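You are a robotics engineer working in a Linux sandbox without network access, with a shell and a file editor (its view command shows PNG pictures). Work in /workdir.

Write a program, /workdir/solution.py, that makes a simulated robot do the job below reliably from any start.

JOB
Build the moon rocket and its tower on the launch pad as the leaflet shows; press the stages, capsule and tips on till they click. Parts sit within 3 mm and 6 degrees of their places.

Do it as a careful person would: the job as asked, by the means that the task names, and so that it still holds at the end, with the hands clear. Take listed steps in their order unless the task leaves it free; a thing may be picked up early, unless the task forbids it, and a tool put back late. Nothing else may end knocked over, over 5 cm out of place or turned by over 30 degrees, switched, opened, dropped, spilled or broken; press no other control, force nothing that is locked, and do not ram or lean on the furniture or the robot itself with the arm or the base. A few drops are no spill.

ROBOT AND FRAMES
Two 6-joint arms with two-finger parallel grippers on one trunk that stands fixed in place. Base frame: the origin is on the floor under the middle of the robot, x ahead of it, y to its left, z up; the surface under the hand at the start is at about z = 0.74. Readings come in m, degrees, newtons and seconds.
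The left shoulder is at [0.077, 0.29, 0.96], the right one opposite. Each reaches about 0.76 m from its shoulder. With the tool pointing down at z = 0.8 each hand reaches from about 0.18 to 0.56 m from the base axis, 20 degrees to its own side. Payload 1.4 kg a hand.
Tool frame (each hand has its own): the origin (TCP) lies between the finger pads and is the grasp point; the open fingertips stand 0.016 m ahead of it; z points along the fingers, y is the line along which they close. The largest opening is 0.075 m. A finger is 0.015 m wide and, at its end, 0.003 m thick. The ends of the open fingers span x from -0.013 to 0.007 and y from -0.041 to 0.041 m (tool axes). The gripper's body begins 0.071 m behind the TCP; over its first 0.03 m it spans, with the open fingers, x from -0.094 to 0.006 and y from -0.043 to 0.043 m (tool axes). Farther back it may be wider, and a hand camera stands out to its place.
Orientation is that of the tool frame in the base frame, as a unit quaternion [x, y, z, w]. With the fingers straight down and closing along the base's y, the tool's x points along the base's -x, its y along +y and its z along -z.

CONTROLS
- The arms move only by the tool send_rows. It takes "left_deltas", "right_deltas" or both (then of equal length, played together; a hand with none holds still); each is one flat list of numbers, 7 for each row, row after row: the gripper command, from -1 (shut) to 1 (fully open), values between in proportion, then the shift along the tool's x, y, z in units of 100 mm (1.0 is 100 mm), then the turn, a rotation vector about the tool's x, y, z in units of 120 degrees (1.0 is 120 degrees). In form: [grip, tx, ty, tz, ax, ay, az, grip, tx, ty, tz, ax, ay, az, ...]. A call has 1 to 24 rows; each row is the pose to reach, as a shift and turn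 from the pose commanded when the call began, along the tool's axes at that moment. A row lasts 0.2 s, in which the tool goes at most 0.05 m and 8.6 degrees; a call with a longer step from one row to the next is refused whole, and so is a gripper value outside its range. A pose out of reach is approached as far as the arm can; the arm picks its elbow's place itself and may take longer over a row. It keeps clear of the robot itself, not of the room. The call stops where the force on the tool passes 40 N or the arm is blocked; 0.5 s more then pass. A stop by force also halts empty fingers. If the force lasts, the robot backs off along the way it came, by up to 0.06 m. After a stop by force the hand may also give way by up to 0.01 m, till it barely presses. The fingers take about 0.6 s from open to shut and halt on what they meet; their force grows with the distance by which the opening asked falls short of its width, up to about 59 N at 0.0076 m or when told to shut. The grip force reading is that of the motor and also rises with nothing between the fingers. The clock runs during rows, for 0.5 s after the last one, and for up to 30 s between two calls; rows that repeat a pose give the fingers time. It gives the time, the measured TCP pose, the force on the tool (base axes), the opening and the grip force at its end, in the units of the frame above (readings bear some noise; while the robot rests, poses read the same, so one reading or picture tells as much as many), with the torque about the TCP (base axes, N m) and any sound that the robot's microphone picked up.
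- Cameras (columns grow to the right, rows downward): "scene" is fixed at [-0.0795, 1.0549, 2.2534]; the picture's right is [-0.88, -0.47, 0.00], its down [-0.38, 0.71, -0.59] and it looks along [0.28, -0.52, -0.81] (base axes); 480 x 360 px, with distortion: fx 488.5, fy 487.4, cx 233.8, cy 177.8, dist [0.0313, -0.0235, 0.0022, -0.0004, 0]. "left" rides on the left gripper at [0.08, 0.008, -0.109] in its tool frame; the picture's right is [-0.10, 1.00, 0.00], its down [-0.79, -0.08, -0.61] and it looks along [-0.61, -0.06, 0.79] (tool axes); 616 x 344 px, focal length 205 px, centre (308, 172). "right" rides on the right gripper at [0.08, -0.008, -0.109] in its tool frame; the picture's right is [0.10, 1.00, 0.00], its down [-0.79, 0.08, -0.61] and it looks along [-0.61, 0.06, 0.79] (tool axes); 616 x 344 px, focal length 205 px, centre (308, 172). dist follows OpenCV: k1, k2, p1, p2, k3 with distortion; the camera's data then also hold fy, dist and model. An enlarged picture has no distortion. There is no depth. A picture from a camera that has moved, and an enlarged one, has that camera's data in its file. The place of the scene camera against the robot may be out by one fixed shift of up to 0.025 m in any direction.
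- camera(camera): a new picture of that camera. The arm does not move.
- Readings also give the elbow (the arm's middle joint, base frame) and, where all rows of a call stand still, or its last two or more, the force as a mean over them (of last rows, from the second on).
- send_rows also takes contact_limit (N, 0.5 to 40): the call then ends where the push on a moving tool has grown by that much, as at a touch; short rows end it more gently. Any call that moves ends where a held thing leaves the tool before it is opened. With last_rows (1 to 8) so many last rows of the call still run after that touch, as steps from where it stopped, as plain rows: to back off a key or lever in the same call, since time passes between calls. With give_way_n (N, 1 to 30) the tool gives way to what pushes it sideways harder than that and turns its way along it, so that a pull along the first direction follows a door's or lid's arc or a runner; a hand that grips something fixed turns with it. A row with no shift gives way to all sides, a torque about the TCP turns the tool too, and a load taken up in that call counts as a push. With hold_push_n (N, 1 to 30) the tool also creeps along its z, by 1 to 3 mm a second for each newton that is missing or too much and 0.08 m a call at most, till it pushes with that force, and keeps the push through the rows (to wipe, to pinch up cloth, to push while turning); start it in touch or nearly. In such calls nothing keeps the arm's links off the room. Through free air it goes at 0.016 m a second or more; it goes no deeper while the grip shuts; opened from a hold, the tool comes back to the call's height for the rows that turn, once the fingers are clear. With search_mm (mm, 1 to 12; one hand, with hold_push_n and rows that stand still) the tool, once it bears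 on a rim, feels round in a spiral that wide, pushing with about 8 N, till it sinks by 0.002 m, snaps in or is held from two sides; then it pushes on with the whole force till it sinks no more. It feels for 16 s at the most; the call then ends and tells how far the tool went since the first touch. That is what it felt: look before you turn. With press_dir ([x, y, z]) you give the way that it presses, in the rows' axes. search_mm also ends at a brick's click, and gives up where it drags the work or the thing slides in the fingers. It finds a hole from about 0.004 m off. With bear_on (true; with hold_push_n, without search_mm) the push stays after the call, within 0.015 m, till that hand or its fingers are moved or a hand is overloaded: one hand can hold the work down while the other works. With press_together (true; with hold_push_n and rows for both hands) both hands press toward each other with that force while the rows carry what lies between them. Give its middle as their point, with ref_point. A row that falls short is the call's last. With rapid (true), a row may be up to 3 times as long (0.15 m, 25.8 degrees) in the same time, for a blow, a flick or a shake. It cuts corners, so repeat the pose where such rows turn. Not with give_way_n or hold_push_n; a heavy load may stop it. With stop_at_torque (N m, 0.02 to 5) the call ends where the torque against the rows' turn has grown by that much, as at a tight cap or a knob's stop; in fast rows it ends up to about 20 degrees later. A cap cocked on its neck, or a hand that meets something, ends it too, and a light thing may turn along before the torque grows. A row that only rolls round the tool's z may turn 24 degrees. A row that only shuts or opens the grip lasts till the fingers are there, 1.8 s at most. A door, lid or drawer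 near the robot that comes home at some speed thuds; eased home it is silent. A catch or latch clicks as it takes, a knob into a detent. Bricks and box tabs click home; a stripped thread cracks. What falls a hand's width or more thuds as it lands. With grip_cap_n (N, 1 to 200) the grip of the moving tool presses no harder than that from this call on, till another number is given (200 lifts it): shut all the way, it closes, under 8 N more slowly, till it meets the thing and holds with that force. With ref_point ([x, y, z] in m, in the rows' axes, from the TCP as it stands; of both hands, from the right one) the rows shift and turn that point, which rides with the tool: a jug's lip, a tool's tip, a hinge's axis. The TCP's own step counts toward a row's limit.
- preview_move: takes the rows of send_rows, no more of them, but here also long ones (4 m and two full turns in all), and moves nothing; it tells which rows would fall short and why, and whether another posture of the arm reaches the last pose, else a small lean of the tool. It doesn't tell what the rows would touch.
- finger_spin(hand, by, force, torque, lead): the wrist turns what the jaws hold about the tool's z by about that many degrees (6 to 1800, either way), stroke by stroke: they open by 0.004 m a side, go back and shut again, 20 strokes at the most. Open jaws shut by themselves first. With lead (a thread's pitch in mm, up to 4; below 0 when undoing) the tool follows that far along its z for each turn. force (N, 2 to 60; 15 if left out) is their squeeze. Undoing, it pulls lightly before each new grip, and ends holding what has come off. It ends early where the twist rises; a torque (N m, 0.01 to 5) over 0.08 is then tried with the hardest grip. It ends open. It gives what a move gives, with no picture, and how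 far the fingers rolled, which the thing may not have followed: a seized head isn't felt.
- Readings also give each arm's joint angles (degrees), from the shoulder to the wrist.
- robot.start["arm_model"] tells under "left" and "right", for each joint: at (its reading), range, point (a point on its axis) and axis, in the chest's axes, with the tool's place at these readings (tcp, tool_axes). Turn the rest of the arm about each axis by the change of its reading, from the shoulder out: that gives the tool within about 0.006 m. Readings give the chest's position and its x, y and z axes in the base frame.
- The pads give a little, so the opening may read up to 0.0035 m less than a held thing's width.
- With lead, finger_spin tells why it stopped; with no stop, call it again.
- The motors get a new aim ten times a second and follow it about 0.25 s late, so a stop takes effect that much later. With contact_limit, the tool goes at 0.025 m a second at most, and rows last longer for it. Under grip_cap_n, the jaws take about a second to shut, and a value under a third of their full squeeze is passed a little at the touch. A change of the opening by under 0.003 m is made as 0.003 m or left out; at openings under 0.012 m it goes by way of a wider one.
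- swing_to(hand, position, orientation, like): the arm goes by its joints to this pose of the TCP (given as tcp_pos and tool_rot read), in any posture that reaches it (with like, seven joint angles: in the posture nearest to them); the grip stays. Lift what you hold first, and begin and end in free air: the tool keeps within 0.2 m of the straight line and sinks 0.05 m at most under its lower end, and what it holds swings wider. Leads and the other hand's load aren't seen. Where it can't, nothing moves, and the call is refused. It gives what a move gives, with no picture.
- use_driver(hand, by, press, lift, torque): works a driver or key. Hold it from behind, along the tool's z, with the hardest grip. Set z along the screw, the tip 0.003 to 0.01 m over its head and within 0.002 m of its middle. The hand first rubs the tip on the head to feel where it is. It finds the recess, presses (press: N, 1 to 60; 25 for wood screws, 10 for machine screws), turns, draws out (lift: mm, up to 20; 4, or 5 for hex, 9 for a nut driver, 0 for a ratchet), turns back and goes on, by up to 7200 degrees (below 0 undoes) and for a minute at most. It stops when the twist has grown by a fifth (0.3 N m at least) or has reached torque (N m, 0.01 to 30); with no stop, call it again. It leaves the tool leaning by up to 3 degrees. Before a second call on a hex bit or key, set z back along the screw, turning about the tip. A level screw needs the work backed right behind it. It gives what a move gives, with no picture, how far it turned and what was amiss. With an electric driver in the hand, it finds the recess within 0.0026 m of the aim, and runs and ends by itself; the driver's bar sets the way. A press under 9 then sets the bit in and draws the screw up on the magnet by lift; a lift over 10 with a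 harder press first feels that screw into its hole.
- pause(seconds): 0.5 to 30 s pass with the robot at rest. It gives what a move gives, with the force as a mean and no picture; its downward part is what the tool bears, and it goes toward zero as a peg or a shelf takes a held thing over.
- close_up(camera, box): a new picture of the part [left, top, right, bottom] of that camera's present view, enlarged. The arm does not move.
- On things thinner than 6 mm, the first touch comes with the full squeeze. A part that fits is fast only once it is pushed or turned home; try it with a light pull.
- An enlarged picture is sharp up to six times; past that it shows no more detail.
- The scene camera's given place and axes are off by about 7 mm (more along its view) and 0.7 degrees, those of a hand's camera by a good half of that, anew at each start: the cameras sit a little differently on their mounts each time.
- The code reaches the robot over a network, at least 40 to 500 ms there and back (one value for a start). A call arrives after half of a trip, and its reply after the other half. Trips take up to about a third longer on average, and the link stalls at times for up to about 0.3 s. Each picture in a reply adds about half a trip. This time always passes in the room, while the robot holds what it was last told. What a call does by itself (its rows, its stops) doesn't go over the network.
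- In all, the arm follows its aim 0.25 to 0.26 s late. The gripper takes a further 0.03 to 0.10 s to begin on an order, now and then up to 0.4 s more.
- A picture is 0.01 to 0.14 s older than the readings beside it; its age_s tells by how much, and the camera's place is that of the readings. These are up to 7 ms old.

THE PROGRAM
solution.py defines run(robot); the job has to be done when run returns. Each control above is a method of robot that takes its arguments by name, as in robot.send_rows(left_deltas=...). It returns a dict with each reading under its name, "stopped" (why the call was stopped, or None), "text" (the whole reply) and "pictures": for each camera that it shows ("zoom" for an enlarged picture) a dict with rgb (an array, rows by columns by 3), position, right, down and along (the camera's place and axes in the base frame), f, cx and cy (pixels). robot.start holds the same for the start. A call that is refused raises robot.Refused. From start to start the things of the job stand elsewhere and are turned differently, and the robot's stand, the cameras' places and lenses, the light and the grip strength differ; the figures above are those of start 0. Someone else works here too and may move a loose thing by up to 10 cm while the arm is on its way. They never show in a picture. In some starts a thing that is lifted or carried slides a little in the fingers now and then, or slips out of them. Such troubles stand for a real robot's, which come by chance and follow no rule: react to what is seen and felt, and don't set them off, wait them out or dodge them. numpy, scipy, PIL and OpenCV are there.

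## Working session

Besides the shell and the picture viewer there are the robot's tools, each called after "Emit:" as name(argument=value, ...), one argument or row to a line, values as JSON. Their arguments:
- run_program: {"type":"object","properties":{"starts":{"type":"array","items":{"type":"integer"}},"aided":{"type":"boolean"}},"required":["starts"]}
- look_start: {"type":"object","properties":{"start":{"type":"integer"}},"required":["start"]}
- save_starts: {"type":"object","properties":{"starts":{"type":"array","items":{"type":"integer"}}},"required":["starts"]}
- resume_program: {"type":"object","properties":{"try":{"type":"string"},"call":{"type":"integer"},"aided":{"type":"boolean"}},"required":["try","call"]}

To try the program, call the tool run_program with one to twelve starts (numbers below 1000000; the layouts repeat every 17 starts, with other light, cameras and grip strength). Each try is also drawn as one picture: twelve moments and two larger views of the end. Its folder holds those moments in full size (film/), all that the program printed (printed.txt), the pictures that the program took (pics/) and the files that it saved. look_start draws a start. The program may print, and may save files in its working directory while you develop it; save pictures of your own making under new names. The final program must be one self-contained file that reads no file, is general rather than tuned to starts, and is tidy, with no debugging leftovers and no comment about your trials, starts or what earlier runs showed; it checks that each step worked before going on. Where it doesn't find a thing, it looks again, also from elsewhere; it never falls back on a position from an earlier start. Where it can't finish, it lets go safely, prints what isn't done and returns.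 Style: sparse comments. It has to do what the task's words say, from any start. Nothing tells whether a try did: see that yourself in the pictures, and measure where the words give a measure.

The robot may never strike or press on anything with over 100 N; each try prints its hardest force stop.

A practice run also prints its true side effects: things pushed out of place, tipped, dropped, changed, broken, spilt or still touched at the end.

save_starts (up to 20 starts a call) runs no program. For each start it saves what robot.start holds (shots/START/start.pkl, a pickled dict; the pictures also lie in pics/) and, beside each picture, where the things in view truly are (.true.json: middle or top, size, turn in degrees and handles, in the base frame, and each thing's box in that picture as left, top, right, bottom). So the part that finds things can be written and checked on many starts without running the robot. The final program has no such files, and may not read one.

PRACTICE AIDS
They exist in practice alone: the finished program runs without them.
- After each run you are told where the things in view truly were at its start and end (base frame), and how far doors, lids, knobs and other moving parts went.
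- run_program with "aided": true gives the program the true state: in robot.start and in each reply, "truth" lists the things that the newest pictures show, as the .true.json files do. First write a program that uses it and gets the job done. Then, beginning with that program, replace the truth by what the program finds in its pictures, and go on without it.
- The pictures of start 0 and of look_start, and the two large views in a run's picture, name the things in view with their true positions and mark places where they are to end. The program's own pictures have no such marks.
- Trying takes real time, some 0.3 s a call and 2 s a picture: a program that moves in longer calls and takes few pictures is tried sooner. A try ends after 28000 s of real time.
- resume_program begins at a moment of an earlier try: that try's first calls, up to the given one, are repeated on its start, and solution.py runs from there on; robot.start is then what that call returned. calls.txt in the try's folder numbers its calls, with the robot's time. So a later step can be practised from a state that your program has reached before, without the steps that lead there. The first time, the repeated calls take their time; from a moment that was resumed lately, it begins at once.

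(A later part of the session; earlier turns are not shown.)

View /workdir/pics/a.png

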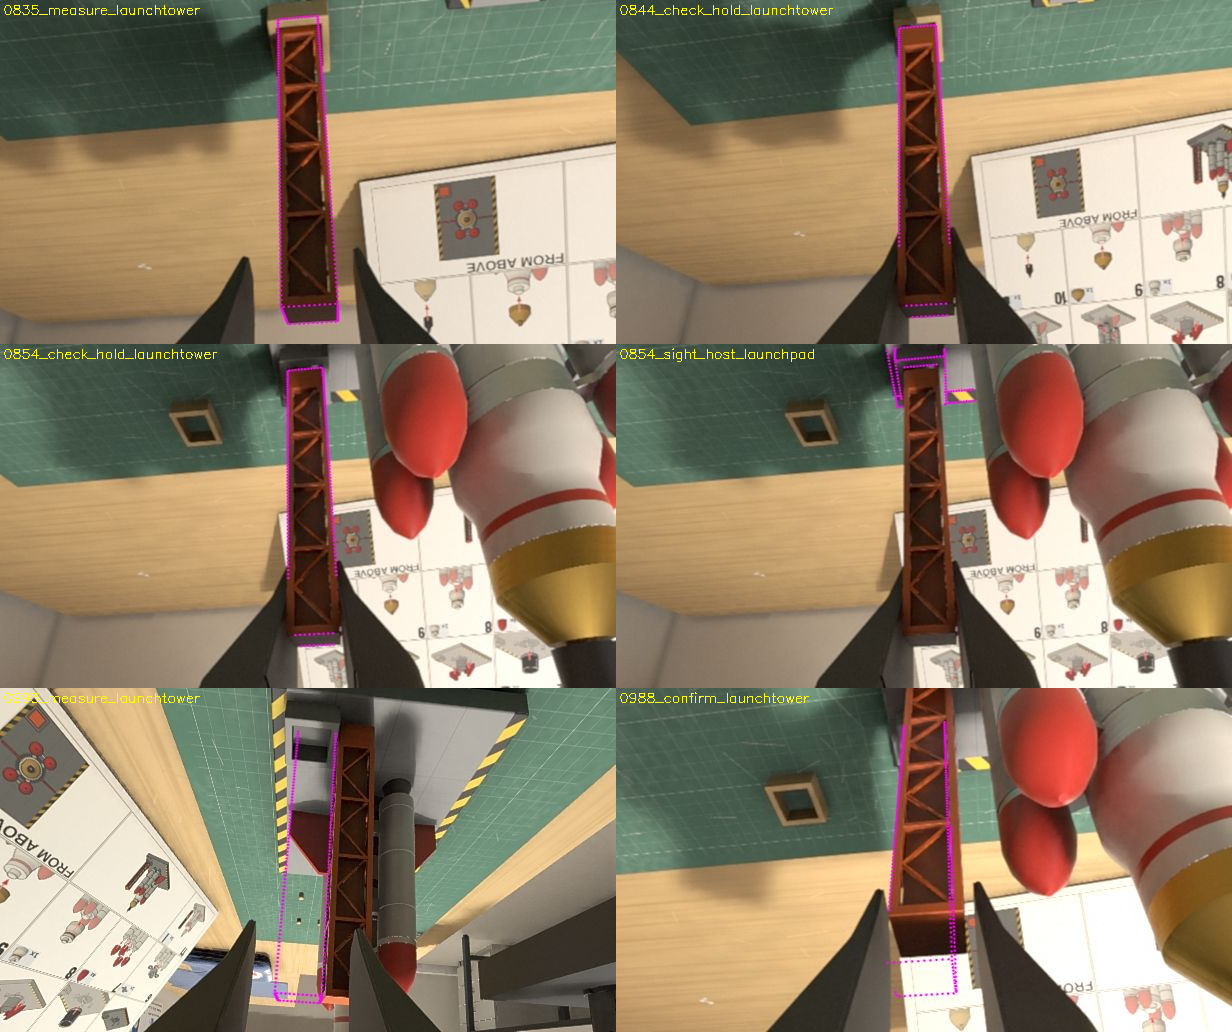

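```bash
cd /workdir; for f in runs/02[3-6]_start*/trace.txt runs/034_start*/trace.txt; do n=$(grep -n 'PLAN.*tower' $f | head -1 | cut -d: -f1); [ -z "$n" ] && continue; echo "$f $(tail -n +$n $f | head -1 | cut -c25-)"; tail -n +$n $f | grep -E 'measure launch t|check_hold|sight_host' | head -6 | sed -n '1,3p;5,6p' | sed -E 's/ +fit (measure|check_hold|sight_host) launch//; s/ sd \[[^]]*\]//' | cut -c1-110; done
```

```text
runs/025_start2/trace.txt nch tower [560.2 -75.  748. ] right cost 1.8 w22 tilt -38->-38 seat H[ -4.4   0.  144.2]
 686 tower sc 0.76 n 161 d [ 3.6 -0.4 -1.7 -0.1  0.1 -2.3] true [6.2 4.4 1.7] y-90.0 t0
 689 tower sc 0.90 n 155 d [ 0.7  0.4 -0.1  0.1  0.4  0.8] true [5.5 4.  1.8] y-90.0 t0
 698 tower sc 0.90 n 120 d [ 0.7 -0.1  1.5 -0.4 -0.3  0. ] true [5.1 4.  0.1] y-90.0 t0
 706 tower sc 0.89 n 120 d [ 0.2 -0.  -0.   0.   0.1  0. ] true [4.7 3.  0.5] y-91.0 t0
 706 pad sc 0.63 n 48 d [ 1.1  1.6  0.1 -0.1 -0.   0.2] true [ 9.   2.6 -2.3] y-90.0 t0
runs/025_start27/trace.txt unch tower [560.4 -74.9 748. ] right cost 2.4 w22 tilt -30->-30 rest [340. -40. 748.] 0 H[ -3.9   0.  119.7]
 762 tower sc 0.76 n 170 d [ 0.9 -0.5  0.2  0.2 -1.4 -0.2] true [-1.3  0.3 -0.2] y-90.0 t0
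 765 tower sc 0.76 n 172 d [-1.2  0.2  0.1  0.1 -0.7  0.5] true [-0.1  0.1 -0.3] y-90.0 t0
 773 tower sc 0.88 n 105 d [ 1.4 -0.7 -0.4 -0.3  1.7  1.5] true [-1.5 -0.5  0.4] y-85.0 t1
 786 tower sc 0.60 n 154 d [ 0.2 -0.9  0.6 -0.8 -0.2 -2.2] true [-0.4 -2.5 -0.6] y23.0 t0
 789 tower sc 0.58 n 156 d [-1.1  0.9  0.3 -0.7  0.1 -0.8] true [ 0.7 -3.5 -0.9] y23.0 t0
runs/025_start28/trace.txt unch tower [560.4 -74.8 748. ] right cost 2.5 w22 tilt -30->-30 rest [450. -30. 748.] 0 H[ -3.9   0.  119.7]
 910 tower sc 0.78 n 172 d [ 2.3 -1.  -0.3  0.2 -1.2 -2.2] true [-0.7  0.7  0.3] y-90.0 t0
 913 tower sc 0.80 n 176 d [ 0.5  0.6  0.1 -0.   0.1 -0.4] true [-1.2  0.1  0.2] y-90.0 t0
 921 tower sc 0.83 n 103 d [ 0.3  0.3 -0.5 -0.1  2.  -1.2] true [-1.4  0.1  0.8] y-90.0 t2
 934 tower sc 0.91 n 168 d [-0.8 -1.5 -0.8 -0.1  0.   0.5] true [1.6 0.8 0.8] y-45.0 t0
 937 tower sc 0.92 n 170 d [ 0.6 -0.6 -0.   0.4  0.2 -0.3] true [1.  1.3 0.8] y-45.0 t0
runs/026_start34/trace.txt unch tower [610.1 -65.  748. ] right cost 3.4 w22 tilt -38->-38 rest [400.   0. 748.] 0 H[ -4.4   0.  119.2]
 781 tower sc 0.86 n 182 d [ 3.9 -1.2 -0.3  0.  -1.2 -0.2] true [-5.  14.3  0.3] y-88.0 t0
 784 tower sc 0.84 n 180 d [-0.9  2.   0.3  0.1  0.1  0. ] true [-4.  12.3  0. ] y-88.0 t0
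 791 tower sc 0.96 n 111 d [-0.7 -0.1 -0.4 -0.5  1.9  0.2] true [-3.5 12.1  0.1] y-88.0 t1
 804 tower sc 0.89 n 164 d [-0.4 -1.6 -0.9  0.9 -0.  -0. ] true [-2.8  7.   0.9] y1.0 t0
 808 tower sc 0.95 n 161 d [ 0.1 -0.4  0.1  0.5  0.  -0.3] true [-2.8  7.4  0.7] y1.0 t0
runs/026_start37/trace.txt unch tower [560.4 -74.8 748. ] right cost 1.2 w22 tilt -30->-30 seat H[ -3.9   0.  119.7]
 718 tower sc 0.85 n 174 d [ 4.1 -0.6 -1.   0.  -0.8 -1.8] true [0.6 0.5 1. ] y-90.0 t0
 721 tower sc 0.89 n 177 d [ 0.3  0.6  0.4 -0.   0.3  0.2] true [ 0.2 -0.2  0.7] y-90.0 t0
 730 tower sc 0.49 n 111 d [-0.2  0.5 -0.1  1.5  1.9 -0.7] true [0.4 1.1 0.3] y-90.0 t1
 738 tower sc 0.54 n 107 d [-0.2  0.5  0.1 -0.1 -0.3 -0.5] true [ 2.8 -4.3  1.1] y-7.0 t2
 738 pad sc 0.73 n 216 d [ 0.5 -0.8  0.   0.2 -0.  -0.1] true [ 5.1 -0.3 -1.3] y171.0 t0
runs/034_start52/trace.txt aunch tower [510.4 -25.1 748. ] left cost 1.4 w22 tilt -30->-30 seat H[ -3.9   0.  144.7]
 832 tower sc 0.74 n 170 d [ 3.1  0.  -0.9 -0.1 -0.5  0.4] true [-1.5  0.   0.9] y-90.0 t0
 835 tower sc 0.81 n 172 d [ 0.3  0.2 -0.8  0.1  0.4 -0.7] true [-1.8 -0.1  1.7] y-90.0 t0
 844 tower sc 0.88 n 140 d [ 0.1  0.7  0.6  0.   1.  -1.6] true [-2.5  0.6  0.9] y-90.0 t1
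 854 tower sc 0.88 n 140 d [-0.2  0.1 -0.1 -0.1  0.1 -0.1] true [-1.5  0.5  1.6] y-89.0 t1
 854 pad sc 0.62 n 110 d [-0.9 -0.4 -0.1  0.1  0.  -0.1] true [ 2.6 -0.6 -1.9] y-90.0 t0
runs/034_start56/trace.txt unch tower [560.1 -15.  748. ] right cost 1.6 w22 tilt -38->-37 seat H[ -4.4   0.  119.2]
 796 tower sc 0.68 n 187 d [-0.2 -0.7 -0.8 -0.2  2.6 -2.5] true [-8.   4.7  0.8] y-89.0 t0
 799 tower sc 0.77 n 174 d [ 1.2  0.5 -0.3  0.2  0.8  0.5] true [-9.1  4.2  1.1] y-89.0 t0
 806 tower sc 0.63 n 114 d [ 0.8 -0.6 -0.8  0.5  0.8  1.3] true [-10.1   3.1   1.4] y-89.0 t0
 814 tower sc 0.87 n 111 d [ 0.1  0.5 -0.2  1.8 -0.6 -0.1] true [-11.4  -2.3   2.3] y-16.0 t2
 814 pad sc 0.70 n 109 d [ 0.4 -0.5 -0.2 -0.   0.1  0.1] true [-10.5   3.1  -1.3] y165.0 t0
runs/034_start57/trace.txt aunch tower [510.4 -25.2 748. ] left cost 1.6 w22 tilt -30->-30 seat H[ -6.4   0.  124. ]
 874 tower sc 0.74 n 172 d [ 3.4  0.4 -1.4  0.1 -0.3  0.3] true [-1.8 -0.2  1.4] y-90.0 t0
 877 tower sc 0.83 n 174 d [ 0.9 -0.1  0.2 -0.1  0.5 -0.4] true [-2.7 -0.1  1.3] y-90.0 t0
 887 tower sc 0.88 n 97 d [-0.3 -1.   0.1 -0.8  0.3  1.9] true [-2.2  0.3  3.7] y-90.0 t1
 895 tower sc 0.79 n 97 d [ 0.3  0.1 -0.2  0.1  0.6 -0.4] true [-3.1 -0.2  4.4] y-90.0 t0
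 895 pad sc 0.66 n 140 d [ 0.5 -0.7  0.1 -0.  -0.1 -0. ] true [ 1.8  0.  -1.2] y-88.0 t0
runs/034_start58/trace.txt unch tower [610.2 -45.  748. ] right cost 4.1 w22 tilt -38->-38 rest [380.  30. 748.] 0 H[ -4.4   0.  119.2]
 965 tower sc 0.85 n 186 d [ 1.2 -0.2 -0.6 -0.1  0.7 -1. ] true [-16.5 -10.8   0.6] y-91.0 t0
 968 tower sc 0.85 n 173 d [ 0.8  0.2  0.5  0.   0.1 -0.6] true [-17.3 -11.    0.1] y-91.0 t0
 975 tower sc 0.94 n 113 d [ 0.3 -0.3 -0.2 -0.1 -0.7  0.4] true [-17.7 -11.3  -0.9] y-93.0 t1
 989 tower sc 0.82 n 156 d [-0.  -1.3 -0.  -0.3 -0.  -0.5] true [-12.9  -6.    0. ] y21.0 t0
 992 tower sc 0.80 n 159 d [-0.2 -0.4 -0.1  0.   0.1 -0.3] true [-12.7  -5.6   0.2] y21.0 t0
```

```bash
cd /workdir; f=runs/034_start58/trace.txt; n=$(grep -n 'booster pair does not' $f | head -1 | cut -d: -f1); head -n $n $f | grep -v '    true ' | tail -n 92 | head -30 | cut -c1-150; head -n $n $f | grep -E 'LOWER b|true short' | tail -22 | cut -c1-100 | paste - -; tail -n +$n $f | grep -v '    true ' | grep -E 'PLAN|fit|LOWER' | head -12 | cut -c1-150
```

```text
 196   cal n14 [ 0.1  0.   0.  -0.  -0.   0. ]
 196   fit sight_pad group sc 0.73 n 442 d [-0.3  0.3 -0.2 -0.   0.3  0.1] sd [0.4 0.1 0.4] 
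 197   line err [-3.1  1.8 -3.1  0.4  0.5 -0.1] F [0.3 0.3 0.1] w 58.0
 198   line err [-1.4 -0.4 -2.1  0.1  0.6 -0. ] F [-0.7  0.1 -0.5] w 58.0
 198   settle err [-1.4 -0.4 -2.1  0.1  0.6 -0. ] F [-0.7  0.1 -0.5] w 58.0
 199   line err [ 0.6  0.6  0.9  0.2  0.2 -0.1] F [-0.6  0.2  0.6] w 58.0
 201   fit check_hold booster pair sc 0.70 n 164 d [-0.5  0.1  0.1  0.  -0.6 -0.1] sd [1.  0.1 1.2] true [-10.   -9.5  -0.5] y-179.0 t0
 201   fit sight_host launch pad sc 0.86 n 237 d [ 0.2 -0.1  0.1  0.  -0.  -0. ] sd [0.5 0.3 0.3] true [-10.3  -7.8  -1. ] y-1.0 t0
 202   line err [ 0.1  0.1  0.  -0.  -0.2  0.3] F [1.1 0.  0.9] w 58.0
 203   line err [ 0.2  0.2  4.1 -0.  -0.1 -0.2] F [-1.7 -0.5  6.3] w 58.0
 204   line err [ 0.2 -0.3  7.8 -0.1 -0.2 -0.3] F [-0.5  0.7  6.4] w 58.0
 205   push err [-0.1  0.2  2.3  0.1 -0.1 -0.5] F [-1.1  0.2  5.7] w 58.0 [ 0.   0.  -2.5]
 205 LOWER booster pair False [-0.   0.3  9.6  0.1 -0.1 -0.5]
 206   line err [-0.1  1.1 -1.8 -0.2  0.1  0.1] F [ 0.2  0.6 -1.7] w 58.0
 208   fit check_hold booster pair sc 0.69 n 158 d [-0.5  0.1  0.3  0.1 -0.9 -0.2] sd [1.  0.1 1.2] true [-10.5  -9.9  -1.5] y-180.0 t0
 208   fit sight_host launch pad sc 0.86 n 229 d [ 0.6  0.2  0.3  0.  -0.1  0.1] sd [0.5 0.3 0.3] true [-10.7  -8.2  -1.2] y-1.0 t0
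 209   line err [-0.8 -0.3 -1.  -0.1 -0.2 -0. ] F [-0.3  0.1  0.5] w 58.0
 210   line err [-0.1  0.1  5.  -0.1 -0.2 -0.1] F [-1.   0.4  4.6] w 58.0
 211   push err [-0.3 -0.   2.1 -0.1 -0.1 -0.2] F [-1.5  1.3  6.7] w 58.0 [ 0.   0.  -2.5]
 212   line err [-0.2 -0.3  8.  -0.1 -0.2 -0.3] F [-2.3  0.8  7.2] w 58.0
 213   push err [-0.2  0.   2.9 -0.  -0.1 -0.3] F [-0.9  0.1  5.9] w 58.0 [ 0.   0.  -2.5]
 213 LOWER booster pair False [-0.  -0.   9.6 -0.  -0.1 -0.3]
 214   line err [-0.3  1.3 -0.   0.   0.2  0.2] F [-0.4 -0.9 -0.9] w 58.0
 216   fit check_hold booster pair sc 0.69 n 161 d [-0.4  0.   0.3  0.1 -0.6  0.1] sd [1.  0.1 1.2] true [-10.6  -9.2  -1.4] y-179.0 t0
 216   fit sight_host launch pad sc 0.85 n 229 d [ 0.7  0.3  0.3  0.1 -0.1  0. ] sd [0.5 0.3 0.3] true [-10.7  -8.2  -1.2] y-1.0 t0
 217   line err [ 0.   0.9 -1.4 -0.   0.2  0. ] F [ 0.   0.9 -0.4] w 58.0
 218   line err [ 0.3  0.1  5.6  0.1  0.  -0. ] F [-1.   0.3  6.2] w 58.0
 219   push err [ 0.1  0.3  2.2  0.1 -0.  -0.2] F [-1.6  0.7  7. ] w 58.0 [ 0.   0.  -2.5]
 220   line err [ 0.5 -0.4  8.2  0.1 -0.2 -0.3] F [-2.3  1.7  6. ] w 58.0
 221   push err [ 0.3 -0.1  2.7  0.2 -0.1 -0.3] F [-1.1  1.1  5.6] w 58.0 [ 0.   0.  -2.5]
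 242 LOWER booster pair False [ 2.   0.3  8.9  0.1 -0.5 -0.2]	 243    true short booster pair [  36.    -0.4   88.  -178.     1. ]
 246    true short booster pair [  33.     0.6   85.  -178.     1. ]	 248    true short booster pair [  39.     0.7   84.  -178.     0. ]
 250    true short booster pair [  37.    -0.4   81.  -178.     1. ]	 250 LOWER booster pair False [ 5.4 -1.9  9.9 -0.3 -1.  -0.3]
 251    true short booster pair [  36.    -0.4   89.  -178.     1. ]	 254    true short booster pair [  31.    -0.5   85.  -178.     2. ]
 255    true short booster pair [  34.    -2.4   84.  -178.     1. ]	 256    true short booster pair [  38.1   -3.3   84.  -178.     0. ]
 258    true short booster pair [  35.    -1.4   81.  -179.     1. ]	 258 LOWER booster pair False [ 5.1 -0.5  9.6 -0.  -0.9 -0.5]
 259    true short booster pair [  32.    -1.4   88.  -179.     1. ]	 262    true short booster pair [  33.    -0.4   84.  -178.     1. ]
 263    true short booster pair [  36.    -1.4   81.  -178.     0. ]	 265 LOWER booster pair False [ 2.7 -1.5  9.1  0.  -0.5 -0.6]
 266    true short booster pair [  34.    -0.4   89.  -179.     1. ]	 269    true short booster pair [  30.     0.5   85.  -178.     1. ]
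 270    true short booster pair [  33.    -0.4   83.  -178.     1. ]	 271    true short booster pair [  35.    -1.4   81.  -178.     1. ]
 273 LOWER booster pair False [ 5.5 -2.1  9.  -0.2 -1.1 -0.2]	 274    true short booster pair [  33.    -0.4   89.  -178.     0. ]
 282 PLAN t392 cpu22 booster pair [469.8 321.  748. ] left cost 1.2 w25 tilt -23->-22 seat H[ -0.   13.8 105.2]
 286   fit measure booster pair sc 0.74 n 222 d [-0.2  2.7 -0.3  0.1 -0.1  2.1] sd [0.4 0.2 0.5] true [-7.7 -8.8 -0.2] y113.0 t0
 289   fit measure booster pair sc 0.76 n 225 d [ 0.1 -0.2  0.1 -0.1  0.1 -0.1] sd [0.3 0.2 0.3] true [-7.7 -8.6 -0.3] y113.0 t0
 296   fit check_hold booster pair sc 0.78 n 225 d [ 0.1 -0.2  0.  -0.2 -0.1  0. ] sd [0.3 0.2 0.3] true [-7.5 -8.4  0.1] y113.0 t0
 300   fit check_hold booster pair sc 0.79 n 225 d [ 0.1  0.6  0.3 -0.  -0.1  0.1] sd [0.1 0.3 0.3] true [-10.1  -8.8  -0.5] y-1.0 t1
 301   fit sight_pad group sc 0.67 n 425 d [ 0.4 -0.3  0.5  0.  -0.2  0. ] sd [0.1 0.2 0.3] 
 305   fit check_hold booster pair sc 0.78 n 225 d [ 0.1  0.5  0.4 -0.1 -0.2  0.1] sd [0.2 0.4 0.3] true [-10.1  -8.8  -0.1] y-1.0 t0
 305   fit sight_host launch pad sc 0.80 n 284 d [-0.  -0.3  0.1 -0.2  0.2  0.1] sd [0.2 0.2 0.3] true [-10.5  -7.4  -1.5] y-1.0 t0
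 308 LOWER booster pair True [-0.2 -0.5 -0.6 -0.1  0.2 -0.1]
 314   fit confirm booster pair sc 0.77 n 220 d [ 0.4  0.3  0.1 -0.4  0.1  0.2] sd [0.1 0.4 0.5] true [-10.7  -8.7  -1.1] y-1.0 t0
 314 PLAN t436 cpu26 booster pair [343.2 557.3 752.5] left cost 5.4 w59 tilt -0->-0 rest [559.3  54.3 760.5] 90 H[-11.   0. 111.]
 319   fit measure booster pair sc 0.77 n 280 d [ 0.3  0.4 -0.8  1.1  0.3 -0.2] sd [0.1 0.5 0.4] true [-1.2 -6.   0.3] y154.0 t90
```

```bash
cd /workdir; ls runs/034_start52/pics | grep -E '^84' | tr '\n' ' '; python3 - <<'E'
import cv2,glob
ims=[]
for f in ['runs/034_start52/pics/844_zoom.png']+sorted(glob.glob('runs/026_start34/pics/8[01]*_zoom.png'))[-3:]:
    im=cv2.imread(f)
    if im is None: continue
    print(f); ims.append(cv2.resize(im[:,250:370],None,fx=3,fy=3,interpolation=cv2.INTER_CUBIC))
cv2.imwrite('pics/a.png',cv2.hconcat(ims))
E
```

```text
843_zoom.json 843_zoom.png 844_zoom.json 844_zoom.png runs/034_start52/pics/844_zoom.png
runs/026_start34/pics/813_zoom.png
runs/026_start34/pics/817_zoom.png
runs/026_start34/pics/818_zoom.png
```

View /workdir/pics/a.png

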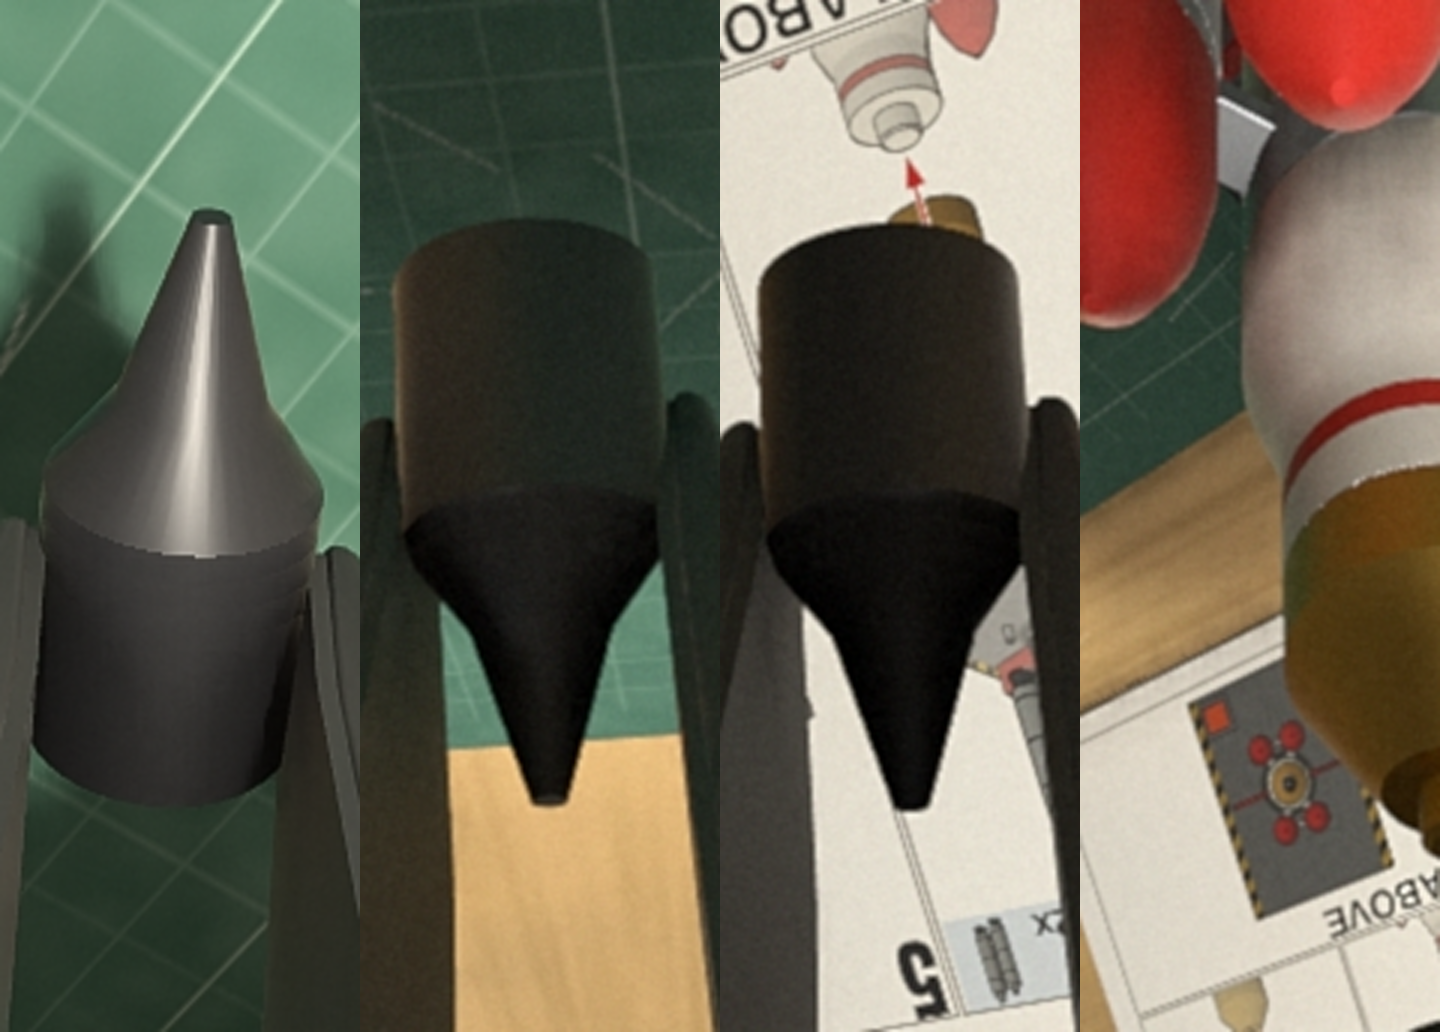

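```bash
cd /workdir; python3 - <<'E'
import cv2,glob,numpy as np
ims=[]
for run,ov in (('034_start52','0844_check'),('034_start57','0887_check'),('026_start34','0808_measure'),('025_start28','0937_measure')):
    o=cv2.resize(cv2.imread(glob.glob(f'runs/{run}/ov/{ov}*')[0]),(77,43),interpolation=cv2.INTER_AREA).astype(float)
    best=min(glob.glob(f'runs/{run}/pics/*_zoom.png'),key=lambda f:np.abs(cv2.resize(cv2.imread(f),(77,43),interpolation=cv2.INTER_AREA)-o).mean())
    print(best,cv2.imread(best).shape); ims.append(cv2.resize(cv2.imread(best)[:,250:370],None,fx=3,fy=3,interpolation=cv2.INTER_CUBIC))
cv2.imwrite('pics/a.png',cv2.hconcat(ims))
E
```

```text
runs/034_start52/pics/904_zoom.png (344, 616, 3)
runs/034_start57/pics/947_zoom.png (344, 616, 3)
runs/026_start34/pics/868_zoom.png (344, 616, 3)
runs/025_start28/pics/1000_zoom.png (344, 616, 3)
```

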